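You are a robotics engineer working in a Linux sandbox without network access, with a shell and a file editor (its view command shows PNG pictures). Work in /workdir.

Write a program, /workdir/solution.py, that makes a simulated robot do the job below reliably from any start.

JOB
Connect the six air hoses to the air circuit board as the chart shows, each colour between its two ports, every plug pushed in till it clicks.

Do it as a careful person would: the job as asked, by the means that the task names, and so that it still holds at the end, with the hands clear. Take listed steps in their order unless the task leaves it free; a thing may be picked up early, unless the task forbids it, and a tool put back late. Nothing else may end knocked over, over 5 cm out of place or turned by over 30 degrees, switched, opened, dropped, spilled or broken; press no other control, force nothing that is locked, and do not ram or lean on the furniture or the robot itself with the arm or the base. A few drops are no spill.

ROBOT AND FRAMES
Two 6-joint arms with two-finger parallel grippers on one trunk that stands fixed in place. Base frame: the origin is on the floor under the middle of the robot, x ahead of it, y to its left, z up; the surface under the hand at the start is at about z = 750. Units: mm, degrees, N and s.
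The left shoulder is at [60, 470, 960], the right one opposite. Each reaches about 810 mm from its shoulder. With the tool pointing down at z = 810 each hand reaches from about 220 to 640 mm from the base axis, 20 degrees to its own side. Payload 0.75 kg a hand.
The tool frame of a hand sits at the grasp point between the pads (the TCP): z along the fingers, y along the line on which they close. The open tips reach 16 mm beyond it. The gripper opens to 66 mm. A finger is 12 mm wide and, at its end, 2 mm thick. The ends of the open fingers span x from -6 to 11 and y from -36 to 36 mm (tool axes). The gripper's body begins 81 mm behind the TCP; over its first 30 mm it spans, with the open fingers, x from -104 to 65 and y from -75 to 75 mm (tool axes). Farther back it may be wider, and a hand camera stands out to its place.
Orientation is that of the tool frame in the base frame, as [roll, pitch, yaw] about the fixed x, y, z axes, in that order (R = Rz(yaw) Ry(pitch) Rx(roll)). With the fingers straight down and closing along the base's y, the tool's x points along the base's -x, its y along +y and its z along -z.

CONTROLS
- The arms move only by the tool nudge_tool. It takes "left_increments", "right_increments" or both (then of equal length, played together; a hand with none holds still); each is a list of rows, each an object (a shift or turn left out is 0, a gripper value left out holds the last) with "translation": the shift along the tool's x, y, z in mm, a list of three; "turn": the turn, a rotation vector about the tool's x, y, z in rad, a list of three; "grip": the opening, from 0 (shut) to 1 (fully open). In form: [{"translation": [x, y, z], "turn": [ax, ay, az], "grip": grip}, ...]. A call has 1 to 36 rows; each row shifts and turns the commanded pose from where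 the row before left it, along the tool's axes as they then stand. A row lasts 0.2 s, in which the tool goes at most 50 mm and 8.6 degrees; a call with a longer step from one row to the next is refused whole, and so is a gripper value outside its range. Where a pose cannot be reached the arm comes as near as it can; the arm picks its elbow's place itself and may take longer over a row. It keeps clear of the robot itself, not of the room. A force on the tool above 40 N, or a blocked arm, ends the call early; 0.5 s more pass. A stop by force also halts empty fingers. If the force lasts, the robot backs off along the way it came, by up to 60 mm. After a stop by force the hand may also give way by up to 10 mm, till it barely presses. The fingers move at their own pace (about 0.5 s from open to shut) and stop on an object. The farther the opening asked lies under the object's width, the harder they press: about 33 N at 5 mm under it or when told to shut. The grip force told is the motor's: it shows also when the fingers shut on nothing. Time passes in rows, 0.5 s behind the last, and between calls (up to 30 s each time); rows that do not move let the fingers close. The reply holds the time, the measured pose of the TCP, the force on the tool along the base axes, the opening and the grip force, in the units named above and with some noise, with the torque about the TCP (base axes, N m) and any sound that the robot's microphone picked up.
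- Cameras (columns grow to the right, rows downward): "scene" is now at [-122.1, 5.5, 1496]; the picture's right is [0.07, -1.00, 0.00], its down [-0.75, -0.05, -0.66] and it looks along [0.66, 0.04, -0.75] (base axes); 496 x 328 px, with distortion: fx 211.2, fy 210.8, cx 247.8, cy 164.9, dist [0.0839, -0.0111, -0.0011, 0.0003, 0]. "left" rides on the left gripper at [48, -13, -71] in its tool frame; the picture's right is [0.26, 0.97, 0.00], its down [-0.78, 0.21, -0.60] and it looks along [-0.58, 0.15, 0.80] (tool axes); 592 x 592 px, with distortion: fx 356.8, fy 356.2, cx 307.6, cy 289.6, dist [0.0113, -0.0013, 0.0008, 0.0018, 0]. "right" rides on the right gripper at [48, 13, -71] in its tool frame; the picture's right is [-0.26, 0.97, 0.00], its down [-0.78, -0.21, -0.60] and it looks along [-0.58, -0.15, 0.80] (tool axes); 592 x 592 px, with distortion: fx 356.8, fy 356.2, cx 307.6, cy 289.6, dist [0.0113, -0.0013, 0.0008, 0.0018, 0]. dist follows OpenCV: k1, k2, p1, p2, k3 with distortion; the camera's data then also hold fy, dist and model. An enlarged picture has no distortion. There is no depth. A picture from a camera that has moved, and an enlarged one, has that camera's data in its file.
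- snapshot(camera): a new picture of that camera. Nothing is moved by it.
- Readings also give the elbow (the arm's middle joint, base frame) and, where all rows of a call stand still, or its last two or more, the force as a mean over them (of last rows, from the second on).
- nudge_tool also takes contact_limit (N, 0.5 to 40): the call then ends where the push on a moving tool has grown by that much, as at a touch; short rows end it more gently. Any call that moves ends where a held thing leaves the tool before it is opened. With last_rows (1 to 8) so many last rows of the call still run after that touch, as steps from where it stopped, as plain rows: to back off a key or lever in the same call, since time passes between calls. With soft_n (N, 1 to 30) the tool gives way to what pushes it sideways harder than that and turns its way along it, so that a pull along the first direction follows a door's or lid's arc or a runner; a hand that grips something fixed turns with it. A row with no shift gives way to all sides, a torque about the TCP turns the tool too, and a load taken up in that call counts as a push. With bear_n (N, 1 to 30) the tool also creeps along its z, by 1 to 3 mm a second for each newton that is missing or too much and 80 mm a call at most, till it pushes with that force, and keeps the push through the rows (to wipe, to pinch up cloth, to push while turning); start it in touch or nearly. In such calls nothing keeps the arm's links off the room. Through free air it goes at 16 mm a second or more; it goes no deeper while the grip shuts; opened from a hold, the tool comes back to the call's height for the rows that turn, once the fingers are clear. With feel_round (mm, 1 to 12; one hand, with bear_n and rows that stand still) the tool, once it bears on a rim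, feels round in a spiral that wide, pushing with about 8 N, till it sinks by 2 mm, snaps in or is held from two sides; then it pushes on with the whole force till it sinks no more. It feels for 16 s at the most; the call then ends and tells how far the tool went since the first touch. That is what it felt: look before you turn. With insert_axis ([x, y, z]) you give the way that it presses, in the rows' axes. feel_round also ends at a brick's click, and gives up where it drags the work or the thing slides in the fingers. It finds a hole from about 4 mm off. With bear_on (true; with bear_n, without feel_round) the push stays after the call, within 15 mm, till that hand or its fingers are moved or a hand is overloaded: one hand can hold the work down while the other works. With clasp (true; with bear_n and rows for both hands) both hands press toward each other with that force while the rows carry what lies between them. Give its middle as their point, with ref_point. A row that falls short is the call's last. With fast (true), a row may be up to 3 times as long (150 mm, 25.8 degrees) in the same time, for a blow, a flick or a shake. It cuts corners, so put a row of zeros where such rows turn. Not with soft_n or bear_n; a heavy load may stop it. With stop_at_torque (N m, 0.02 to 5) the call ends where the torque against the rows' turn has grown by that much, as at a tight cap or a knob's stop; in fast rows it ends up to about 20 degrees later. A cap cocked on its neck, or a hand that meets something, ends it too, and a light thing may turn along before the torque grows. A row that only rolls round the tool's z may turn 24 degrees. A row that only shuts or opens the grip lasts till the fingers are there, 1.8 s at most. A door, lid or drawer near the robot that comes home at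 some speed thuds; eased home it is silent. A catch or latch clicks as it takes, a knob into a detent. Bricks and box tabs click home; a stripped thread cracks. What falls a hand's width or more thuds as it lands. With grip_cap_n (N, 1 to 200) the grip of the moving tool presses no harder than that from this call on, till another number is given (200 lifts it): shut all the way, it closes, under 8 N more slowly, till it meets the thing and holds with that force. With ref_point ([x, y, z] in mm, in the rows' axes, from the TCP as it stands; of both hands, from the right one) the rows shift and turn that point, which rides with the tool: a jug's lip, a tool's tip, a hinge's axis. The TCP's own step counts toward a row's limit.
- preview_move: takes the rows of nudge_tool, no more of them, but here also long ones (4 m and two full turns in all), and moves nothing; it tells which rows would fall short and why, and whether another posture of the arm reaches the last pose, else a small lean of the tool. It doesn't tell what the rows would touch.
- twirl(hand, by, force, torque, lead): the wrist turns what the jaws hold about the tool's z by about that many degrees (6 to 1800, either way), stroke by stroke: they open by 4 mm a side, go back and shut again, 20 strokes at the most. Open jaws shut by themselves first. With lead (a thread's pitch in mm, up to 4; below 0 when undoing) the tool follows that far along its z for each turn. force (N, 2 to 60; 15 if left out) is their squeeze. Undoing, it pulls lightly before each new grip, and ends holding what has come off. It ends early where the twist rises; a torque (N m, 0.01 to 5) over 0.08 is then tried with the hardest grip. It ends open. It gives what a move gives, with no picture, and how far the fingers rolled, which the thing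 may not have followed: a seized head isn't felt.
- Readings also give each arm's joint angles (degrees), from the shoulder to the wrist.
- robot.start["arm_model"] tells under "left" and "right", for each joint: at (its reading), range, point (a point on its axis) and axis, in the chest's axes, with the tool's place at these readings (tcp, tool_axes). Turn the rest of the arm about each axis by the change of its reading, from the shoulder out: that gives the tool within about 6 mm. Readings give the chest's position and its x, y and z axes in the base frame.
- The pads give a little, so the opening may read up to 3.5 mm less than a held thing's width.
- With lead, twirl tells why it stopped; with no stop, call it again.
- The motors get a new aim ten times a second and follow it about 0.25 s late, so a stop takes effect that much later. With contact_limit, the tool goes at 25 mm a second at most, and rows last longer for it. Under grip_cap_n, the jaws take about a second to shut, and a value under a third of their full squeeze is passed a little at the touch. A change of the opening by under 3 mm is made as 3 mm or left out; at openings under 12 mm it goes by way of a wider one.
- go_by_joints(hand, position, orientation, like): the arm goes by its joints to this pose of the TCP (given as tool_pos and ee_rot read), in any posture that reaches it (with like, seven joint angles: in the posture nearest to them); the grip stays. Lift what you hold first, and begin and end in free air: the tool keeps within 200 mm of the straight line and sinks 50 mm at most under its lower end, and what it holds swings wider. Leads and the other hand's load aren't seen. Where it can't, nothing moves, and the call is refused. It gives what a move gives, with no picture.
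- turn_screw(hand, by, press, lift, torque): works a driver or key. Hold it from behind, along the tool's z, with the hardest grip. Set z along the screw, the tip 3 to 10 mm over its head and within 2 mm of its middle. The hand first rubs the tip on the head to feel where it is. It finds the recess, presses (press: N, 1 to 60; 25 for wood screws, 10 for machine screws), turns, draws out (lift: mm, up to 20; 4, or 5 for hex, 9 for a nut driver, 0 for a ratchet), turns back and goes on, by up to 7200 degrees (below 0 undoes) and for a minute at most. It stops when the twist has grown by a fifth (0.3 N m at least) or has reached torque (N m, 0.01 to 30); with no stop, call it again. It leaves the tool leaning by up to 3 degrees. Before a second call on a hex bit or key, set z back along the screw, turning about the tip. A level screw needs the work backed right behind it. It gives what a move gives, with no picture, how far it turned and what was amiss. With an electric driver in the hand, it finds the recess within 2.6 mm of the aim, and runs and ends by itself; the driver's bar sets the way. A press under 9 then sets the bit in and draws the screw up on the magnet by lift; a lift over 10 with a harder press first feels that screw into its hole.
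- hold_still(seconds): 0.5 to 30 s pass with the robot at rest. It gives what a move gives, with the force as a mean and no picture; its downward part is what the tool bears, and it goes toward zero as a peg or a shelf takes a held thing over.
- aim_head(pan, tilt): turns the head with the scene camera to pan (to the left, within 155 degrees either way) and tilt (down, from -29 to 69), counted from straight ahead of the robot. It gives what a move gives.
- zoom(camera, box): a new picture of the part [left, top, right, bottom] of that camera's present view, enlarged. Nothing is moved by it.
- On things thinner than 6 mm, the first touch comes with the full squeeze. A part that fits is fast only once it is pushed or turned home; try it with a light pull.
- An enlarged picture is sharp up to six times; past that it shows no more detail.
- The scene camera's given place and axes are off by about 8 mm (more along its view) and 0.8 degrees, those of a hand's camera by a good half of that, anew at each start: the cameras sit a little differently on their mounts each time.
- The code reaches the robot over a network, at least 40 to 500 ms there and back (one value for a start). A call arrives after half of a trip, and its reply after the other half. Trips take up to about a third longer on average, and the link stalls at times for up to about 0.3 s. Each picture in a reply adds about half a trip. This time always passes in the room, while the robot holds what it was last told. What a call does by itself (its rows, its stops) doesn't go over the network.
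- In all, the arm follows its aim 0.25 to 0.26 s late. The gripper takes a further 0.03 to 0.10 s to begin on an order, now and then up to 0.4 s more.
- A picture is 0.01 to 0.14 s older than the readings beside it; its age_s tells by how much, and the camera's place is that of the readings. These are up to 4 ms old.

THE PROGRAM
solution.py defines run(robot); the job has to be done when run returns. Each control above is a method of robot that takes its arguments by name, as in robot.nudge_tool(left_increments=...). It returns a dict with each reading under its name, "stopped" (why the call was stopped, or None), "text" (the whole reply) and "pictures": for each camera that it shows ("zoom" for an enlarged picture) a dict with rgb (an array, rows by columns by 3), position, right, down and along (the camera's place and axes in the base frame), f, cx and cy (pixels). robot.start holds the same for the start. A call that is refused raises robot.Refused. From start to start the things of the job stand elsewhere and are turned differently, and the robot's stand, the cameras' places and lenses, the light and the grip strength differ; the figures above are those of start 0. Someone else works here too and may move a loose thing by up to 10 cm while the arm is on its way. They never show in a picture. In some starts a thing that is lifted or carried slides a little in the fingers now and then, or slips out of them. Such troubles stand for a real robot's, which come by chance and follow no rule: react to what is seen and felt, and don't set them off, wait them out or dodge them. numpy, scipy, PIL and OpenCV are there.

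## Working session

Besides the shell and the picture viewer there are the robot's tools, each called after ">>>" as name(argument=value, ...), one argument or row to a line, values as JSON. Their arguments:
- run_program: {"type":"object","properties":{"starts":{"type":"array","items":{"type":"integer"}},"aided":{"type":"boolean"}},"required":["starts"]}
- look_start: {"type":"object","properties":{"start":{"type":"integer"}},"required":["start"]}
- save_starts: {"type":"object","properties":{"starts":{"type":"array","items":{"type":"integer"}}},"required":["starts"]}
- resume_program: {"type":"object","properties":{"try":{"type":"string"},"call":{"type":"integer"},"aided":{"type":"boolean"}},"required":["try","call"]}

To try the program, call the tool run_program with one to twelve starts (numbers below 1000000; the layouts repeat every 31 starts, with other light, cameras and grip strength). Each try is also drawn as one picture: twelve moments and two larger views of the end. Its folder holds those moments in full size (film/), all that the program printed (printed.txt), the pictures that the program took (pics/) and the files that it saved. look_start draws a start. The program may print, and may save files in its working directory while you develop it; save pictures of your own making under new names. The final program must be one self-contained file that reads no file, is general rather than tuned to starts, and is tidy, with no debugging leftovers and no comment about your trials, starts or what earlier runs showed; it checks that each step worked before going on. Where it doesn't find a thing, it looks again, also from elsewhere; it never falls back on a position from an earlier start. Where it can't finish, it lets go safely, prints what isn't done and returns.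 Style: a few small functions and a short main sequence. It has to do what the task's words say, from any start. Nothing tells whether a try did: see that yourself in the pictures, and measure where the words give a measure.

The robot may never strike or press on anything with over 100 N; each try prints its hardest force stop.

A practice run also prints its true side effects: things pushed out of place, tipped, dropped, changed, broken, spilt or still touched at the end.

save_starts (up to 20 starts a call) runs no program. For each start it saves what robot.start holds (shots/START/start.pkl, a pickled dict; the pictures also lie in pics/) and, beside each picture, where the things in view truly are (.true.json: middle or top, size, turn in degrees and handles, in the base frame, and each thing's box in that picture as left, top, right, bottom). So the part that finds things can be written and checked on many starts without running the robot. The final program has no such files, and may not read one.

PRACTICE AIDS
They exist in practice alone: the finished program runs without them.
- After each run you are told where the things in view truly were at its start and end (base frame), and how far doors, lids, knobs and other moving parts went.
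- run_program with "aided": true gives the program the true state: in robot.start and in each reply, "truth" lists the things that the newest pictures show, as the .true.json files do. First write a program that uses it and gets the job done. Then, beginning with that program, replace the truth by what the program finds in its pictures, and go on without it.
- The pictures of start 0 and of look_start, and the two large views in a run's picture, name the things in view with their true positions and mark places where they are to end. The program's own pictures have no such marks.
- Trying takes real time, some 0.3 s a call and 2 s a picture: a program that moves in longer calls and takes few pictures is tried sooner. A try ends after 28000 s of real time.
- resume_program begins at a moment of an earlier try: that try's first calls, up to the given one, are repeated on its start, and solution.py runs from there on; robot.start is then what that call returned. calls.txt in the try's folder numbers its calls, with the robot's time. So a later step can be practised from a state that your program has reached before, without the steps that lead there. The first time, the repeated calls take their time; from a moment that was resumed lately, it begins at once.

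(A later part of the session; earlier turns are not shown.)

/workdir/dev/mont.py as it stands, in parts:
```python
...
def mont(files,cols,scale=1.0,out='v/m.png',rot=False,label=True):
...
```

```bash
cd /workdir && ls && cat dev/mk.sh && wc -l src/*.py dev/*.py && cat src/a_geom.py src/b_view.py
```

```text
__pycache__
dev
pics
runs
shots
solution.py
src
start0
v
#!/bin/bash
# mk.sh [experiment]: build solution.py from src (and an experiment that overrides run)
cd /workdir; cat src/*.py > solution.py; cp solution.py dev/lib.py
for f in "$@"; do cat $f >> solution.py; done
python3 -m py_compile solution.py
   64 src/a_geom.py
   64 src/b_view.py
   71 src/c_board.py
  158 src/d_arm.py
  125 src/e_plug.py
   32 dev/an1.py
   19 dev/an2.py
    6 dev/an3.py
   11 dev/an4.py
   34 dev/base.py
   34 dev/col.py
   35 dev/e1.py
   19 dev/e2.py
   16 dev/e3.py
   23 dev/e4.py
   23 dev/kin.py
   10 dev/ld.py
  482 dev/lib.py
   32 dev/meas.py
   16 dev/meas2.py
   13 dev/meas3.py
   18 dev/meas4.py
    5 dev/meas5.py
    8 dev/meas6.py
   17 dev/mont.py
   81 dev/sfm.py
   13 dev/t1.py
   15 dev/t2.py
   24 dev/t3.py
   17 dev/t4.py
   21 dev/t5.py
   11 dev/t6.py
   14 dev/t7.py
   57 dev/x.py
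 1588 total
import itertools
from functools import cached_property

import cv2
import numpy as np
from scipy.optimize import least_squares, linear_sum_assignment
from scipy.spatial.transform import Rotation

TABLE_Z = 750.0

# The board's frame: origin amid the port mouths, x into the ports, y to the left, z up.
PORT_Y = np.array([255, 201, 159, 117, 63, 21, -33, -75, -117, -159, -213, -255.0])
PORTS = np.outer(PORT_Y, (0, 1, 0))
PORT_NAMES = "G 1 2 3 IN OUT X P A B UP DOWN".split()
PORT_HEIGHT = 38.0
BLOCKS = ((0, 0, (0.5, 0.4, 0.33)), (1, 3, (0.5, 0.75, 1.1)), (4, 5, (0.45, 1.1, 0.7)),
          (6, 9, (1.0, 0.85, 0.75)), (10, 11, (1.7, 0.4, 0.3)))
FACE_X, TOP_Z = 12.0, 21.0


# ---------------------------------------------------------------- geometry

def rot(axes, degrees):
    return Rotation.from_euler(axes, degrees, degrees=True).as_matrix()


def frame(turn=np.eye(3), place=(0, 0, 0)):
    pose = np.tile(np.eye(4), np.shape(turn)[:-2] + (1, 1))
    pose[..., :3, :3], pose[..., :3, 3] = turn, place
    return pose


def shift(x=0.0, y=0.0, z=0.0):
    return frame(place=(x, y, z))


def twist(six):
    """The pose given by three shifts (mm) and a rotation vector (degrees)."""
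    return frame(Rotation.from_rotvec(six[..., 3:], degrees=True).as_matrix(), six[..., :3])


def untwist(pose):
    return np.r_[pose[:3, 3], Rotation.from_matrix(pose[:3, :3]).as_rotvec(degrees=True)]


def apply(pose, points):
    return np.asarray(points, float) @ pose[:3, :3].T + pose[:3, 3]


def grid(xs, ys, zs):
    """All combinations of the coordinates; an axis given as one number is dropped."""
    return np.stack(np.meshgrid(xs, ys, zs, indexing="ij"), -1).squeeze()


def heading(pose):
    return np.degrees(np.arctan2(pose[1, 0], pose[0, 0]))


def wrap(degrees):
    return (degrees + 180) % 360 - 180


inv, norm = np.linalg.inv, np.linalg.norm
DOWN = np.diag([-1.0, 1.0, -1.0])


# ---------------------------------------------------------------- pictures

class View:
    """A picture with its camera's pose; colours are given relative to the mat's."""

    def __init__(self, picture, mat=None):
        axes = np.array([picture[k] for k in ("right", "down", "along")]).T
        self.pose = frame(Rotation.from_matrix(axes).as_matrix(), picture["position"])
        self.focal = np.array([picture["f"], picture.get("fy", picture["f"])])
        self.centre = np.array([picture["cx"], picture["cy"]])
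        self.dist = picture.get("dist", np.zeros(5))
        self.rgb = picture["rgb"].astype(np.float32) + 6
        self.mat = self.mat_colour() if mat is None else mat
        self.rgb /= self.mat.astype(np.float32)

    def mat_colour(self):
        red, green, blue = cv2.blur(self.rgb, (5, 5)).reshape(-1, 3).T
        bluish = (red < 0.9 * green) & (red > 0.62 * green) & (blue > 1.07 * green) \
            & (blue < 1.42 * green) & (green > 60)
        return np.median(self.rgb.reshape(-1, 3)[bluish], axis=0)

    @cached_property
    def shares(self):
        return shares(self.rgb)

    def project(self, points):
        local = (points - self.pose[:3, 3]) @ self.pose[:3, :3]
        x, y = np.moveaxis(local[..., :2] / np.maximum(local[..., 2:], 1e-3), -1, 0)
        k1, k2, p1, p2, _ = self.dist
        r2 = np.minimum(x * x + y * y, 4)
        gain = 1 + k1 * r2 + k2 * r2 * r2 + 2 * (p1 * y + p2 * x)
        return np.stack([x * gain + p2 * r2, y * gain + p1 * r2], -1) * self.focal + self.centre

    def at(self, pixels):
        """Colours at a table of pixels; zero outside the picture."""
        return cv2.remap(self.rgb, np.clip(pixels, -9, 9999).astype(np.float32), None, cv2.INTER_LINEAR)

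    def colours(self, points):
        return self.at(self.project(points))


def brassiness(rgb):
    return np.maximum(rgb[..., :2].min(-1) - rgb[..., 2], 0) / (rgb.sum(-1) + 0.1)


def chroma(rgb):
    """Colour without brightness; the mat and all outside the picture are at zero."""
    return (rgb - rgb.mean(-1, keepdims=True)) / (rgb.sum(-1, keepdims=True) + 0.1)


def peak(values, index):
    """The place of a maximum between its neighbours in a row of values."""
    before, top, after = values[index - 1:index + 2]
    return index + 0.5 * (before - after) / min(before - 2 * top + after, -1e-9)


def solve(residuals, start, spread, scale):
    """Robust least squares that keeps within about `spread` of zero where the data say nothing."""
    def both(x):
        misses = residuals(x) / scale
        return np.r_[np.sign(misses) * np.sqrt(np.log1p(misses ** 2)), x / spread]
    return least_squares(both, start, x_scale=spread, method="lm", max_nfev=120).x
```

```bash
cd /workdir && cat src/c_board.py src/d_arm.py
```

```text
# ---------------------------------------------------------------- the board

def match_blocks(view, guess, reach):
    """The board's pose from the row of coloured blocks, and how well it matches."""
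    step, (half_x, half_y) = 3.0, (45, 300)
    xs, ys = (np.arange(-half, half + 1, step) for half in (half_x, half_y))
    model = np.ones((len(xs), len(ys), 3), np.float32)
    for first, last, colour in BLOCKS:
        model[np.ix_(abs(xs) < 34, (ys < PORT_Y[first] + 24) & (ys > PORT_Y[last] - 24))] = colour
    best = (-1, guess)
    for yaw in np.arange(-12, 13, 1.5):
        pose = guess @ frame(rot("z", yaw))
        seen = view.colours(apply(pose, grid(np.arange(-half_x - reach, half_x + reach + 1, step) + 12,
                                             np.arange(-half_y - reach, half_y + reach + 1, step), TOP_Z)))
        scores = cv2.matchTemplate(chroma(seen), chroma(model), cv2.TM_CCORR_NORMED)
        _, score, _, (col, row) = cv2.minMaxLoc(scores)
        if score > best[0]:
            best = (score, pose @ shift(row * step - reach, col * step - reach))
    return best[1], best[0]


def find_mouths(view, board, reach):
    """The empty mouths that show within `reach` of the row of ports, as points in the board's frame."""
    step = 0.25
    across = np.arange(-5.25, 5.3, step)
    ring = np.clip(np.hypot(*np.meshgrid(across, across)) - 3.3, 0, 1).astype(np.float32)
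    plane = grid(0, *(np.arange(-half, half, step) for half in (265 + reach, 6 + reach)))
    brass = brassiness(view.colours(apply(board, plane)))
    scores = cv2.matchTemplate(brass, ring, cv2.TM_CCOEFF) / (ring.size * ring.var())
    scores = np.clip(scores / 0.06, 0, 1) * cv2.matchTemplate(brass, ring, cv2.TM_CCOEFF_NORMED)
    tops = (scores > 0.72) & (scores == cv2.dilate(scores, np.ones((41, 41))))
    return np.array([plane[0, 0] + (0, peak(scores[:, col], row) * step + 5.25, peak(scores[row], col) * step + 5.25)
                     for row, col in np.argwhere(tops[1:-1, 1:-1]) + 1]).reshape(-1, 3)


def name_mouths(view, board, mouths):
    """Which ports these mouths are, told by their spacing and by their blocks' colours."""
    around = np.array([(FACE_X, y, z) for y in (-17, -13, 13, 17) for z in (-4, 2, 8)])
    faces = chroma(np.median(view.colours(apply(board, mouths[:, None] + around)), axis=1))
    blocks = chroma(np.array([c for first, last, c in BLOCKS for _ in range(first, last + 1)]))
    unlike = np.minimum(norm(faces[:, None] - blocks, axis=-1) / 0.06, 3) ** 2

    def cost(ports):
        stretch, slide = np.polyfit(PORT_Y[ports], mouths[:, 1], 1)
        misses = mouths[:, 1] - slide - stretch * PORT_Y[ports]
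        return (misses @ misses / 4 + ((stretch - 1) / 0.12) ** 2 + unlike[range(len(ports)), ports].sum()
                + (np.mean(mouths[:, 1] - PORT_Y[ports]) / 30) ** 2)
    return min((list(ports)[::-1] for ports in itertools.combinations(range(12), len(mouths))), key=cost)


def sight_ports(view, board, reach):
    """The empty ports that show near their places: their points in the base frame and their pixels."""
    mouths = find_mouths(view, board, reach)
    gaps = norm(mouths[:, None] - PORTS, axis=-1)
    near = gaps.min(1, initial=99) < reach
    return apply(board, PORTS[gaps[near].argmin(1)]), view.project(apply(board, mouths[near]))


def fit_board(views, board):
    """The board's pose from the ports in these views."""
    seen = [(view, *sight_ports(view, board, 19)) for view in views]

    def moved(x):
        return board @ twist(np.r_[x[:2], 0, 0, 0, x[2]])

    def misses(x):
        return np.concatenate([view.project(apply(moved(x) @ inv(board), points)) - pixels
                               for view, points, pixels in seen]).ravel()
    return moved(solve(misses, np.zeros(3), np.array([50, 50, 5]), 4))


# ---------------------------------------------------------------- the arms

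TOOL_ON_WRIST = rot("y", -90) @ DOWN
# By how many degrees its aim has to lead each joint when it turns back and forth.
LEADS = np.array([(-0.2, -2.1, -0.55, -0.2, -0.2, -0.2), (0.2, 0.5, 0.5, 0.2, 0.2, 0.2)])
EASY = np.array([(-130, -30, 50, -90, 25, -150), (130, 85, 140, 90, 110, 150)])
MARGIN = np.array([20, 15, 25, 60, 15, 22])            # beyond the easy range of each joint
ERROR_SPREAD = np.array([2, 2, 2, 2, 2, 2, 12, 12, 4, 4, 4, 4, 0.4, 0.4, 0.4])


class Arm:
    """Moves one hand to true poses: it allows for joint friction and for the readings' error."""

    def __init__(self, robot, side):
        self.robot, self.side = robot, side
        model = robot.start["arm_model"][side]
        points = np.array(model["point"] + [model["tcp"]])[[1, 3, 5, 7]]
        self.shoulder = points[0] + robot.start["chest position"]
        self.upper, self.fore, self.hand = norm(np.diff(points, axis=0), axis=1)
        self.error = np.zeros(15)       # of the six joints, the shoulder's place and the camera's mount
        self.leads = LEADS.copy()
        self.take_readings(robot.start)
        self.command = self.motor_pose(self.q + LEADS.mean(0))
        self.mount = inv(self.read) @ View(robot.start["pictures"][side], np.ones(3)).pose
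        self.sightings = []

    def motor_pose(self, q):
        forearm = rot("ZY", (q[0], q[1] + q[2] - 90))
        wrist = self.shoulder + rot("ZY", q[:2])[:, 2] * self.upper + forearm[:, 0] * self.fore
        turn = forearm @ rot("XYX", q[3:]) @ TOOL_ON_WRIST
        return frame(turn, wrist + turn[:, 2] * self.hand)

    def motor_angles(self, pose):
        x, y, z = reach = pose[:3, 3] - pose[:3, 2] * self.hand - self.shoulder
        cosine = (reach @ reach - self.upper ** 2 - self.fore ** 2) / (2 * self.upper * self.fore)
        elbow = np.arccos(np.clip(cosine, -1, 1))
        lean = np.arctan2(np.hypot(x, y), z) - np.arctan2(self.fore * np.sin(elbow),
                                                          self.upper + self.fore * np.cos(elbow))
        q = np.degrees([np.arctan2(y, x), lean, elbow])
        wrist = rot("ZY", (q[0], q[1] + q[2] - 90)).T @ pose[:3, :3] @ TOOL_ON_WRIST.T
        return np.r_[q, Rotation.from_matrix(wrist).as_euler("XYX", degrees=True)]

    def true_pose(self, q, error):
        return shift(*error[6:9]) @ self.motor_pose(q + error[:6])

    def angles(self, pose):
        return self.motor_angles(shift(*-self.error[6:9]) @ pose) - self.error[:6]

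    @property
    def pose(self):
        return self.true_pose(self.q, self.error)

    def strain(self, pose):
        """Zero where the arm holds this pose with ease, 1 or more where it cannot."""
        q = self.angles(pose)
        return (np.maximum(np.maximum(EASY[0] - q, q - EASY[1]) / MARGIN, 0) ** 2).sum()

    def take_readings(self, reply):
        self.reply, self.joints = reply, reply[self.side + "_joint angles"]
        self.read = frame(rot("xyz", reply[self.side + "_ee_rot"]), reply[self.side + "_tool_pos"])
        self.q = self.motor_angles(self.read)

    def send(self, commands, grip=None, **options):
        """Plays a list of commanded joint angles as rows."""
        rows = []
        for q in commands:
            goal = self.motor_pose(q)
            step = untwist(inv(self.command) @ goal)
            count = int(max(norm(step[:3]) / 48, norm(step[3:]) / 8.4)) + 1
            for k in range(count):
                along = twist(np.r_[0, 0, 0, step[3:] * k / count])[:3, :3]
                rows.append({"translation": (step[:3] @ along / count).tolist(),
                             "turn": np.radians(step[3:] / count).tolist()})
            self.command = goal
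        if grip is not None:
            rows[0]["grip"] = grip
        for first in range(0, len(rows), 36):
            self.take_readings(self.robot.nudge_tool(**{self.side + "_increments": rows[first:first + 36]}, **options))
            if self.reply["stopped"]:
                break

    def reset(self):
        """Gives the motors a known aim at the place where the arm is."""
        self.command = self.motor_pose(self.q + self.leads.mean(0))
        angles = Rotation.from_matrix(self.command[:3, :3]).as_euler("xyz", degrees=True)
        self.take_readings(self.robot.go_by_joints(hand=self.side, position=self.command[:3, 3].tolist(),
                                                   orientation=angles.tolist(), like=self.joints))

    def follow(self, path, grip=None, free=True):
        """Goes through these joint angles, leading each joint; in free air it learns the leads."""
        forth = np.clip(np.diff([self.q, *path], axis=0) / 0.08 + 0.5, 0, 1)
        self.send(path + self.leads[0] * (1 - forth) + self.leads[1] * forth, grip)
        if free:
            miss = np.clip(path[-1] - self.q, -1, 1)
            self.leads += 0.7 * np.array([1 - forth[-1], forth[-1]]) * miss

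    def move(self, goal, pace=30.0, grip=None, free=True):
        """Takes the TCP along a straight line; the hand spins the way that its wrist allows."""
        start, first, last = self.pose, self.q, self.angles(goal)
        count = int(max(norm(goal[:3, 3] - start[:3, 3]) / pace, abs(last - first)[3:].max() * 4 / pace)) + 1
        path = []
        for part in np.arange(1, count + 1) / count:
            q = first + (last - first) * part
            between = self.true_pose(q, self.error)
            between[:3, 3] = start[:3, 3] + (goal - start)[:3, 3] * part
            path.append(np.r_[self.angles(between)[:3], q[3:]])
        self.follow(np.array(path), grip, free)

    def camera(self, q, error):
        return self.true_pose(q, error) @ self.mount @ twist(error[9:])

    def look(self):
        view = View(self.robot.snapshot(camera=self.side)["pictures"][self.side])
        self.told = view.pose
        self.q = self.motor_angles(self.told @ inv(self.mount))
        view.pose = self.camera(self.q, self.error)
        return view

    def look_close(self, view, point, size):
        """An enlarged part of the view that was just taken, round a point."""
        middle = view.project(point)
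        box = np.r_[middle - size / 2, middle + size / 2]
        close = View(self.robot.zoom(camera=self.side, box=box.tolist())["pictures"]["zoom"], view.mat)
        close.pose[:3, :3] = view.pose[:3, :3] @ self.told[:3, :3].T @ close.pose[:3, :3]
        close.pose[:3, 3] = view.pose[:3, 3]
        return close

    def calibrate(self, view, points, pixels, in_hand=False):
        """Adds a sighting of known points, in the room or on the hand, and fits the arm's errors to all."""
        self.sightings.append((None if in_hand else self.q, points, pixels))

        def misses(error):
            found = []
            for q, points, pixels in self.sightings:
                view.pose = self.mount @ twist(error[9:]) if q is None else self.camera(q, error)
                found.append(view.project(points) - pixels)
            return np.concatenate(found).ravel()
        self.error = least_squares(lambda e: np.r_[misses(e) / 1.5, e / ERROR_SPREAD], self.error).x
        worst = abs(misses(self.error)[-pixels.size:]).max()
        view.pose = self.camera(self.q, self.error)
        return worst


FINGER_END = np.array([(8, 33, 15.3), (-4, 33, 15.3), (-10, 33, -5), (14, 42, -5)])


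def finger_corners(view, mount):
    """The near corners of both open fingertips: points in the tool's frame, pixels, and how well they show."""
    view.pose, found = mount, []
    for outline in (FINGER_END, FINGER_END * (1, -1, 1)):
        pixels = view.project(outline)
        wedge = cv2.fillPoly(np.ones((51, 51), np.float32), [np.int32((pixels - pixels[0] + 25) * 16)], 0, shift=4)
        blue = view.at(pixels[0] + grid(np.arange(-75, 76), np.arange(-75, 76), 0)[..., 1::-1])[..., 2]
        _, score, _, at = cv2.minMaxLoc(cv2.matchTemplate(blue.clip(0.45, 0.75), wedge, cv2.TM_CCOEFF_NORMED))
        found.append((outline[0], pixels[0] + at - 50, score))
    return map(np.array, zip(*found))
```

```bash
cd /workdir && cat src/e_plug.py dev/x.py dev/e4.py
```

```text
# ---------------------------------------------------------------- the plugs
# A plug's frame: origin at its tip, x along it toward the tip.

PAINT = {"black": (0.52, 0.4, 0.34), "yellow": (2.29, 1.56, 0.38), "blue": (0.53, 0.73, 1.16),
         "green": (0.62, 1.06, 0.54), "red": (1.75, 0.41, 0.37), "orange": (2.14, 0.9, 0.31),
         "brass": (1.05, 0.68, 0.3), "white": (2.3, 1.8, 1.45), "mat": (1.0, 1.0, 1.0), "shade": (0.5, 0.5, 0.5)}
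COLOURS = list(PAINT)[:6]
PLUG_RADIUS = 6.0


def shares(rgb):
    """How far each pixel looks like each of the paints, from 0 to 1."""
    def looks(colour):
        return np.concatenate([chroma(colour), 0.09 * np.log(colour.sum(-1, keepdims=True) + 0.01)], -1)
    seen = looks(rgb)
    likes = np.stack([np.exp(-((seen - paint) ** 2).sum(-1) / 0.07 ** 2)
                      for paint in looks(np.array(list(PAINT.values()), np.float32))], -1)
    return np.minimum(1.3 * likes / (likes.sum(-1, keepdims=True) + 0.01), 1)


def facing(poses, view):
    """These plug poses, rolled so that their z points toward the camera."""
    poses = np.array(poses)
    side = np.cross(view.pose[:3, 3] - poses[..., :3, 3], poses[..., :3, 0])
    poses[..., :3, 1] = side / norm(side, axis=-1, keepdims=True)
    poses[..., :3, 2] = np.cross(poses[..., :3, 0], poses[..., :3, 1])
    return poses


def patch(xs, ys, radius=0.0):
    points = grid(xs, ys, 0.0).reshape(-1, 3)
    points[:, 2] = np.sqrt(np.maximum(radius ** 2 - points[:, 1] ** 2, 0))
    return points


def arcs(x, radius, first, last, count):
    """Points round a plug on both sides, at angles counted from the side that faces the camera."""
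    angles = np.radians(np.outer((1, -1), np.linspace(first, last, count)).ravel())
    return np.c_[np.full(2 * count, x), radius * np.sin(angles), radius * np.cos(angles)]


# Patches on and beside a plug, each rated by its shares of the plug's colour, brass and mat, plus a constant.
PLUG_LOOKS = ((patch(np.arange(-37, -19, 3.4), (-4.8, -2.4, 0, 2.4, 4.8), 6), (1, 0, 0, 0)),
              (patch(np.arange(-37, -19, 3.4), (-9, -7.2, 7.2, 9)), (-1.3, 0, 0, 1)),
              (patch((-18, -15.5, -13), (-4.5, -2, 2, 4.5), 6), (-0.1, 1, 0, 0.1)),
              (patch((-49, -45, -41), (-1, 1), 2), (0.6, 0, 0, 0.4)),
              (patch((-48, -44), (-6.5, -5, 5, 6.5)), (-0.8, -0.3, 0, 1)),
              (patch((-9, -6, -3), (-5, -3.5, 0, 3.5, 5)), (-0.6, -0.8, 0, 1)),
              (patch((-40, -25, -10, 5), (-18, -13, 13, 18)), (0, 0, 0.9, 0.1)))
HELD_LOOKS = ((patch(np.arange(-37, -19, 3.4), (-3.5, 0, 3.5), 6), (1, 0, 0, 0)),
              (arcs(-38.5, 5.2, 80, 150, 5), (1, 0, 0, 0)),
              (arcs(-38, 7.2, 110, 150, 5), (-0.9, 0, 0, 1)),
              (patch((-46, -44), (-1.5, 1.5), 2.9), (0.7, 0, 0, 0.3)),
              (patch((-47, -45), (-5, -4, 4, 5)), (-0.7, 0, 0, 1)),
              (patch((-22, -20.5), (-3, 0, 3), 6), (0.7, 0, 0, 0.3)),
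              (patch((-17.5, -15.5, -13.5), (-3, 0, 3), 6), (-0.25, 0.7, 0, 0.3)))


def plug_scores(view, colour, poses, looks=PLUG_LOOKS):
    """How well a plug of this colour at each of the poses explains the picture, up to 1."""
    layers = np.dstack([view.shares[..., [COLOURS.index(colour), 6]], view.shares[..., 8:].sum(-1).clip(0, 1)])
    poses, scores = facing(poses, view), 1
    for points, weights in looks:
        pixels = view.project(points @ poses[:, :3, :3].transpose(0, 2, 1) + poses[:, None, :3, 3])
        seen = cv2.remap(layers, pixels.astype(np.float32), None, cv2.INTER_LINEAR).mean(1)
        scores = scores * np.maximum(seen @ weights[:3] + weights[3], 0.01)
    return scores


def climb(score, pose, steps, rounds):
    """Tries all combinations of these shifts and turns about a plug's middle, in ever finer steps."""
    for _ in range(rounds):
        moves = np.array(list(itertools.product(*[(-2 * s, -s, 0, s, 2 * s) if s else (0,) for s in steps])))
        poses = pose @ shift(-23) @ twist(moves) @ shift(23)
        scores = score(poses)
        pose, steps = poses[scores.argmax()], np.divide(steps, 2)
    return pose, scores.max()


def find_plugs(view, colour, xs, ys):
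    """The plugs of this colour that lie on the table within these bounds, with their scores."""
    plane = grid(np.arange(*xs, 2.0), np.arange(*ys, 2.0), TABLE_Z + PLUG_RADIUS)
    own = cv2.remap(view.shares[..., COLOURS.index(colour)], view.project(plane).astype(np.float32), None, 1)
    thick = cv2.GaussianBlur(own, (0, 0), 2) - cv2.GaussianBlur(own, (0, 0), 6)
    turns = np.array([frame(rot("z", yaw)) @ shift(x) for yaw in range(0, 360, 12) for x in (24, 29, 34)])
    found = []
    for middle in plane[(thick > 0.25) & (thick == cv2.dilate(thick, np.ones((7, 7))))]:
        poses = shift(*middle) @ turns
        pose = poses[plug_scores(view, colour, poses).argmax()]
        found.append(climb(lambda tried: plug_scores(view, colour, tried), pose, (2, 1.5, 0, 0, 0, 6), 3))
    return [(pose, score) for pose, score in found if score > 0.1]


def plug_outline():
    """Points on the edges of a plug that is seen from behind, and the directions of these edges."""
    rings = np.vstack([arcs(-38, 6, 95, 145, 9), arcs(-19, 6, 4, 68, 9), arcs(-12, 6, 4, 68, 9)])
    sides = np.vstack([patch(np.linspace(-36, -20, 8), (-6, 6))]
                      + [patch([x], (-r, r)) for x, r in ((-45.5, 2.98), (-44.5, 3.15), (-43.5, 3.32))])
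    return np.vstack([rings, sides]), np.vstack([np.cross((1, 0, 0), rings) / 6, 0 * sides + (1, 0, 0)])


def trace_edges(view, pose, spread):
    """Moves a plug's pose, by about `spread` at most, till its outline lies on the picture's edges."""
    points, tangents = plug_outline()
    scale = view.focal[0] / norm(apply(pose, (-25, 0, 0)) - view.pose[:3, 3])
    change = np.zeros(6)

    def outline(x, nudge=0.0):
        return view.project(apply(facing(pose @ shift(-27) @ twist(x) @ shift(27), view), points + nudge * tangents))
    for reach in (1.5, 1.0, 0.6):
        pixels = outline(change)
        normals = (outline(change, 0.1) - pixels)[:, ::-1] * (1, -1)
        normals *= scale / norm(normals, axis=1, keepdims=True)
        offsets = np.arange(-reach, reach + 0.01, 0.05)
        seen = cv2.GaussianBlur(view.at(pixels[:, None] + offsets[:, None] * normals[:, None]), (9, 1), 2)
        slopes = norm(np.gradient(seen, axis=1), axis=-1) / (norm(seen, axis=-1).mean(1, keepdims=True) + 0.3)
        best = (slopes * np.exp(-0.5 * (offsets / reach) ** 2)).argmax(1)
        trust = np.clip(slopes[range(len(best)), best] / 0.03, 0, 1) * (abs(offsets[best]) < reach - 0.1)

        def misses(x):
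            return trust * (((outline(x) - pixels) * normals).sum(1) / scale ** 2 - offsets[best])
        change = solve(misses, change, spread, reach / 5)
    return pose @ shift(-27) @ twist(change) @ shift(27), np.mean((abs(misses(change)) < 0.15) & (trust > 0.5))

import pickle
np.set_printoptions(precision=1,suppress=True,linewidth=170)
def hand(place,tilt,roll=0,yaw=0):
    return frame(rot('z',yaw)@rot('x',roll)@rot('y',-tilt)@DOWN,place)
def scene(robot):
    v=View(robot.snapshot(camera='scene')['pictures']['scene']);zs=[]
    for x in (290,490):
        for y in (320,0,-320):
            px=v.project(grid([x-130,x+130],[y-180,y+180],756).reshape(-1,3))
            zs.append(View(robot.zoom(camera='scene',box=[*px.min(0).tolist(),*px.max(0).tolist()])['pictures']['zoom'],v.mat))
    return v,zs
def cal(a,sg,board):
    vs=[]
    for k,p in enumerate([((-190,100*sg,100),30,0,0),((-130,170*sg,120),15,0,0),((-100,40*sg,50),35,-20*sg,0),((-80,220*sg,45),25,0,-20*sg)]):
        a.move(board@hand(*p));v=a.look();vs.append(v.rgb)
        if k==0:
            m=find_mouths(v,board,70);ports=name_mouths(v,board,m);pts,px=apply(board,PORTS[ports]),v.project(apply(board,m))
        else: pts,px=sight_ports(v,board,19)
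        print(len(pts),round(a.calibrate(v,pts,px),1),end='; ')
    v.rgb=np.max(vs,0);pts,px,sc=finger_corners(v,a.mount);print('fingers',(sc*100).round(),a.calibrate(v,pts,px,True),a.error)
def grasp_pose(tilt,s=-27):
    h=hand((0,0,0),tilt);low=apply(h,(8,0,15.3))[2];h[2,3]=-6-low
    c=apply(h,(2,0,0));h[0,3]=s-c[0]-c[2]*np.tan(np.radians(tilt))
    return h
def level(p): return frame(rot('z',heading(p)),p[:3,3])
SV=[]
def steps(a,g,way,ds,hold=np.eye(4)):
    out=[]
    for d in ds:
        gg=g@shift(*np.multiply(way,-d));goal=a.angles(gg@inv(hold));e0=goal-a.q
        a.move(gg@inv(hold),pace=15 if norm((a.pose@hold-gg)[:3,3])>8 else 1.2)
        SV.append((d,goal,e0,goal-a.q,a.leads.copy()));out.append(untwist(inv(gg)@a.pose@hold)[:3])
    return np.array(out)
def held(a,colour,hold):
    v=a.look();c=a.look_close(v,apply(a.pose@hold,(-27,0,0)),190);c.pose=inv(a.pose)@c.pose
    h,s=climb(lambda P:plug_scores(c,colour,P,HELD_LOOKS),hold,(2,0.7,1.5,0,3,0),3)
    h,s=max((trace_edges(c,x,np.array([5,2,5,1,10,5])) for x in (hold,h)),key=lambda r:r[1])
    h,s=trace_edges(c,h,np.array([5,2,5,1,10,5]))
    print('held',untwist(inv(hold)@h),round(s,2))
    return v,h
def setup(robot):
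    L,R=arms=[Arm(robot,s) for s in('left','right')]
    for a,sg in zip(arms,(1,-1)): a.move(hand((330,400*sg,1100),0));a.reset()
    robot.aim_head(pan=0,tilt=52)
    v,zs=scene(robot);board,_=match_blocks(v,shift(550,0,788),120);board=fit_board(zs[3:],board);print(board[:3,3],heading(board))
    return L,R,zs,board
def pick(L,p,colour,tilt):
    G=grasp_pose(tilt)
    L.move(shift(z=50)@p@G,grip=0.38);v=L.look();x,y=(p@shift(-23))[:2,3]
    c=find_plugs(v,colour,(x-40,x+40),(y-40,y+40));print([(q[:3,3],heading(q),s) for q,s in c])
    p=max(c,key=lambda p:p[1])[0]
    print(steps(L,p,(0,0,-1),(30,22,14),inv(G)).ravel())
    L.move(shift(z=-4)@p@G,pace=6,free=False);print((L.pose-p@G)[:3,3],L.reply[L.side+'_force'])
    L.send([L.q+L.leads[1]*(0,1,0,0,0,0)],grip=0);print(L.reply[L.side+'_gripper_width'])
    L.move(shift(z=45)@L.pose,pace=15)
    return held(L,colour,inv(G))[1]
def run(robot):
    L,R,zs,board=setup(robot)
    plugs=[p for z in zs for p in find_plugs(z,'yellow',(150,board[0,3]-10),(-500,520)) if p[1]>0.25]
    opts=[]
    for (p,_),a,t,r,y in itertools.product(plugs,(L,R),(15,20,25,30),range(-30,31,10),(159,63)):
        G=grasp_pose(t);port=board@shift(0,y,0)@frame(rot('x',r))
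        opts.append((a.strain(p@G)+a.strain(shift(z=50)@p@G)+a.strain(port@shift(12)@G)+a.strain(port@shift(-20)@G)+abs(r)/200+abs(t-20)/100,a,p,t,r,port))
    c,L,p,t,r,port=min(opts,key=lambda o:o[0]);print(c,L.side,p[:3,3],t,r,port[:3,3])
    sg=1 if L.side=='left' else -1
    L.move(hand((330,200*sg,1000),0))
    cal(L,sg,board)
    hold=pick(L,p,'yellow',t)
    L.move(shift(-15,0,45)@port@inv(hold));v,hold=held(L,'yellow',hold)
    pts,px=sight_ports(v,board,19);print(len(pts),(v.project(pts)-px).T,L.calibrate(v,pts,px),L.error)
    for dy,dz in ((0,0),(0,0),(1,0),(-1,0),(0,1),(0,-1),(2,0),(-2,0),(0,2),(0,-2),(3,0),(-3,0),(0,3),(0,-3)):
        g=port@shift(0,dy,dz)
        r=steps(L,g,(1,0,0),(20,15,11,8,5,2),hold)
        L.move(g@shift(6)@inv(hold),pace=1.2,free=False)
        print(dy,dz,r[2:,1:].ravel(),'->',untwist(inv(port)@L.pose@hold)[:3],L.reply[L.side+'_force'],[l for l in L.reply['text'].split('\n') if 'sound' in l or 'click' in l])
        if dy==dz==0:held(L,'yellow',hold)
        L.move(L.pose@hold@shift(-12)@inv(hold),pace=4,free=False)
    held(L,'yellow',hold)
    pickle.dump((board,p,hold,L.error,L.mount,SV),open('log.pkl','wb'))
```

```bash
cd /workdir && cat dev/mont.py dev/ld.py && ls runs/016_start5 runs/016_start5/pics && cat runs/016_start5/printed.txt && head -c 3000 runs/016_start5/calls.txt
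```

```text
import sys,cv2,numpy as np
def mont(files,cols,scale=1.0,out='v/m.png',rot=False,label=True):
    ims=[]
    for f in files:
        im=cv2.imread(f) if isinstance(f,str) else f
        if rot: im=im[::-1,::-1].copy()
        im=cv2.resize(im,None,fx=scale,fy=scale,interpolation=cv2.INTER_AREA if scale<1 else cv2.INTER_CUBIC)
        if label and isinstance(f,str): cv2.putText(im,f[-28:],(3,12),0,0.4,(0,255,255),1)
        ims.append(im)
    h=max(i.shape[0] for i in ims);w=max(i.shape[1] for i in ims)
    rows=(len(ims)+cols-1)//cols
    M=np.zeros((rows*h,cols*w,3),np.uint8)
    for k,i in enumerate(ims):
        M[k//cols*h:k//cols*h+i.shape[0],k%cols*w:k%cols*w+i.shape[1]]=i
    cv2.imwrite(out,M)
if __name__=='__main__':
    mont(sys.argv[4:],int(sys.argv[1]),float(sys.argv[2]),sys.argv[3])
from lib import *
import pickle,json,glob,time
from mont import mont
np.set_printoptions(precision=2,suppress=True,linewidth=170)
def pic(f):
    p=json.load(open(f.replace('.png','.json')));p['rgb']=cv2.imread(f)[...,::-1];return p
def draw(v,pose,im=None):
    im=np.clip(v.rgb*v.mat-6,0,255).astype('u1')[...,::-1].copy() if im is None else im
    for x in v.project(apply(facing(pose,v),np.vstack([plug_outline()[0],arcs(-1,2.7,0,180,12),arcs(-46,2.9,0,180,10)]))): cv2.circle(im,tuple(int(u*4) for u in x),6,(255,0,255),-1,shift=2)
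    return im
runs/016_start5:
calls.txt
film
film.png
log.pkl
pics
printed.txt
solution.py

runs/016_start5/pics:
000_left.json
000_left.png
000_right.json
000_right.png
000_scene.json
000_scene.png
007_scene.json
007_scene.png
008_zoom.json
008_zoom.png
009_zoom.json
009_zoom.png
010_zoom.json
010_zoom.png
011_zoom.json
011_zoom.png
012_zoom.json
012_zoom.png
013_zoom.json
013_zoom.png
017_right.json
017_right.png
019_right.json
019_right.png
022_right.json
022_right.png
024_right.json
024_right.png
027_right.json
027_right.png
035_right.json
035_right.png
036_zoom.json
036_zoom.png
039_right.json
039_right.png
040_zoom.json
040_zoom.png
049_right.json
049_right.png
050_zoom.json
050_zoom.png
061_right.json
061_right.png
062_zoom.json
062_zoom.png
179_right.json
179_right.png
180_zoom.json
180_zoom.png
[ 510.4 -111.4  788. ] -0.6356296465570793
0.03754667580788792 right [ 442.1 -207.1  756. ] 20 0 [511.1 -48.4 788. ]
5 0.4; 4 0.2; 5 0.4; 3 0.6; fingers [97. 97.] 0.5911269715145409 [-0.3  0.2  1.  -0.9 -1.2 -0.5  3.1  6.5  2.1  2.3 -4.6  3.7 -0.  -0.2 -0.1]
[(array([ 447.2, -204.6,  756. ]), np.float64(-94.5), np.float64(0.7063861717627056))]
[ 0.8 -1.9 -1.9 -0.8  1.3  1.3 -0.1  0.1 -0.2]
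[ 0.1 -0.5 -1.9] [-11.3, -10.5, 8.6]
10.8
held [ 0.2  0.1  0.4  0.   1.8 -0.2] 0.62
held [-0.1 -0.   0.2  0.   0.1 -0.4] 0.74
3 [[-6.2 -5.2 -3.7]
 [-2.1 -2.6 -4.1]] 1.4157364274367978 [-0.4  0.8  0.5 -0.9 -1.  -0.5  0.3  5.8  4.9  2.3 -4.4  3.8  0.1 -0.2 -0.1]
0 0 [-0.7 -2.4  0.3  0.7  0.8  0.9  0.2 -0.1] -> [ 0.2  0.8 -0.6] [-17.2, -15.5, 6.0] []
held [ 0.1 -0.5  0.2  0.  -0.6 -0.4] 0.75
0 0 [-1.4 -1.2 -1.6 -1.5 -0.6 -0.4 -0.9 -0.9] -> [ 0.4  0.6 -0.8] [-19.5, -17.7, 6.1] []
held [ 0.1 -0.5  0.4  0.  -1.  -0.4] 0.74
1 0 [-0.4 -0.3  0.2  0.6 -0.3 -0.  -0.3 -0.2] -> [-0.3  1.2 -1.4] [-19.2, -18.6, 6.1] []
-1 0 [-0.1 -0.3 -0.4 -0.9  0.2  0.6 -0.7 -0.2] -> [ 1.5 -0.  -1.1] [-15.6, -15.2, 3.9] []
0 1 [-0.7 -0.5  0.3 -0.6 -0.6 -0.1  0.   0.3] -> [-0.9  3.1 -0.4] [-15.4, -12.9, 2.7] []
0 -1 [ 0.8 -0.   0.   0.6 -0.9 -0.   0.4 -0.4] -> [ 0.4  0.2 -1.4] [-18.4, -16.3, 4.6] []
2 0 [ 0.   0.2  0.9 -0.1 -1.  -0.1  0.6 -0.6] -> [-1.1  3.4 -2.3] [-15.2, -13.1, 2.7] []
-2 0 [ 0.1  0.5  0.8  0.2  0.1  0.2 -1.  -0.1] -> [ 1.1 -0.  -1.4] [-13.4, -13.0, 2.8] []
0 2 [-0.1 -0.1  0.1 -0.4 -0.6 -0.9  0.5  0.3] -> [-1.   2.1  0.5] [-16.8, -12.8, 2.8] []
0 -2 [-0.2 -0.6 -1.2 -0.3  0.   0.8  0.5 -0.1] -> [ 0.3  0.2 -1.8] [-16.1, -15.9, 4.6] []
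3 0 [ 0.5 -0.  -0.7  0.2  0.3  0.5 -0.1 -0.8] -> [-1.1  5.1 -3.3] [-17.1, -14.6, 2.3] []
-3 0 [-0.1 -0.4 -1.2 -0.5  1.   0.2 -0.4  0.3] -> [ 1.  -0.3 -1.4] [-11.9, -11.2, 1.7] []
0 3 [-0.3 -0.1 -0.3 -0.3  0.3 -0.   0.2 -0.6] -> [-1.1  2.9  0.7] [-16.7, -12.6, 2.3] []
0 -3 [ 0.4 -0.2 -0.1 -0.2 -0.6 -0.8  0.3  0.4] -> [-0.7  1.2 -4.2] [-20.2, -18.0, 5.4] []
held [-0.1 -0.6  2.6 -0.  -5.3 -0.7] 0.75
1 3.0 s nudge_tool
2 3.8 s go_by_joints
3 5.7 s nudge_tool
4 6.5 s go_by_joints
5 7.8 s aim_head
6 7.8 s snapshot
7 7.9 s zoom
8 8.0 s zoom
9 8.1 s zoom
10 8.2 s zoom
11 8.3 s zoom
12 8.3 s zoom
13 11.6 s nudge_tool
14 13.4 s nudge_tool
15 13.5 s snapshot
16 15.7 s nudge_tool
17 15.8 s snapshot
18 18.9 s nudge_tool
19 18.9 s snapshot
20 23.0 s nudge_tool
21 23.1 s snapshot
22 27.7 s nudge_tool
23 27.7 s snapshot
24 28.9 s nudge_tool
25 30.7 s nudge_tool
26 31.5 s nudge_tool
27 32.6 s nudge_tool
28 33.4 s nudge_tool
29 34.8 s nudge_tool
30 34.8 s snapshot
31 34.9 s zoom
32 39.9 s nudge_tool
33 39.9 s snapshot
34 40.0 s zoom
35 41.6 s nudge_tool
36 43.2 s nudge_tool
37 44.4 s nudge_tool
38 46.0 s nudge_tool
39 47.2 s nudge_tool
40 48.3 s nudge_tool
41 50.3 s nudge_tool
42 50.4 s snapshot
43 50.5 s zoom
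44 52.0 s nudge_tool
45 52.7 s nudge_tool
46 54.5 s nudge_tool
47 56.1 s nudge_tool
48 57.4 s nudge_tool
49 58.8 s nudge_tool
50 60.0 s nudge_tool
51 61.9 s nudge_tool
52 62.0 s snapshot
53 62.1 s zoom
54 63.7 s nudge_tool
55 64.5 s nudge_tool
56 66.3 s nudge_tool
57 67.7 s nudge_tool
58 68.8 s nudge_tool
59 70.0 s nudge_tool
60 71.2 s nudge_tool
61 73.1 s nudge_tool
62 74.5 s nudge_tool
63 76.9 s nudge_tool
64 78.4 s nudge_tool
65 79.8 s nudge_tool
66 81.2 s nudge_tool
67 82.3 s nudge_tool
68 83.5 s nudge_tool
69 85.5 s nudge_tool
70 86.6 s nudge_tool
71 87.5 s nudge_tool
72 89.1 s nudge_tool
73 90.4 s nudge_tool
74 91.6 s nudge_tool
75 92.6 s nudge_tool
76 93.7 s nudge_tool
77 95.7 s nudge_tool
78 97.1 s nudge_tool
79 97.8 s nudge_tool
80 99.4 s nudge_tool
81 100.8 s nudge_tool
82 101.9 s nudge_tool
83 103.1 s nudge_tool
84 104.3 s nudge_tool
85 106.2 s nudge_tool
86 107.6 s nudge_tool
87 108.4 s nudge_tool
88 109.7 s nudge_tool
89 111.3 s nudge_tool
90 112.5 s nudge_tool
91 113.4 s nudge_tool
92 114.6 s nudge_tool
93 116.6 s nudge_tool
94 117.7 s nudge_tool
95 118.5 s nudge_tool
96 119.9 s nudge_tool
97 121.4 s nudge_tool
98 122.8 s nudge_tool
99 124.2 s nudge_tool
100 125.1 s nudge_tool
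101 127.3 s nudge_tool
102 128.5 s nudge_tool
103 129.3 s nudge_tool
104 131.0 s nudge_tool
105 132.6 s nudge_tool
106 133.8 s nudge_tool
107 134.9 s nudge_tool
108 136.1 s nudge_tool
109 138.1 s nudge_tool
110 139.4 s nudge_tool
111 142.2 s nudge_tool
112 143.8 s nudge_tool
113 145.1 s nudge_tool
114 146.3 s nudge_tool
115 147.7 s nudge_tool
116 148.7 s nudge_tool
117 150.7 s nudge_tool
118 151.8 s nudge_tool
119 152.6 s nudge_tool
120 154.2 s nudge_tool
121 155.6 s nudge_tool
122 156.7 s nudge_tool
123 157.9 s nudge_tool
124 159.1 s nudge_tool
125 161.2 s nudge_tool
126 162.4 s nudge_tool
127 163.2 s nudge_tool
128 164.7 s nudge_tool
129 165.9 s nudge_tool
130 167.1 s nudge_tool
131 168.4 s nudge_tool
132 169.6 s nudge_tool
133 171.6 s nudge_tool
134 172.7 s nudge_tool
135 173.5 s nudge_tool
136 175.1 s nudge_tool
137 176.2 s nudge_tool
138 177.4 s nudge_tool
139 178.6 s nudge_tool
140 179.7 s nudge_tool
141 181.7 s nudge_tool
142 183.1 s nudge_tool
143 184.0 s 
```

```bash
cd /workdir && python3 - <<'E'
import sys;sys.path.insert(0,'dev')
from mont import mont
d='runs/016_start5/pics/'
mont([d+x+'.png' for x in ('049_right','050_zoom','061_right','062_zoom')],2,0.9,'v/m.png',rot=True)
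E
```

```text
(no output)
```

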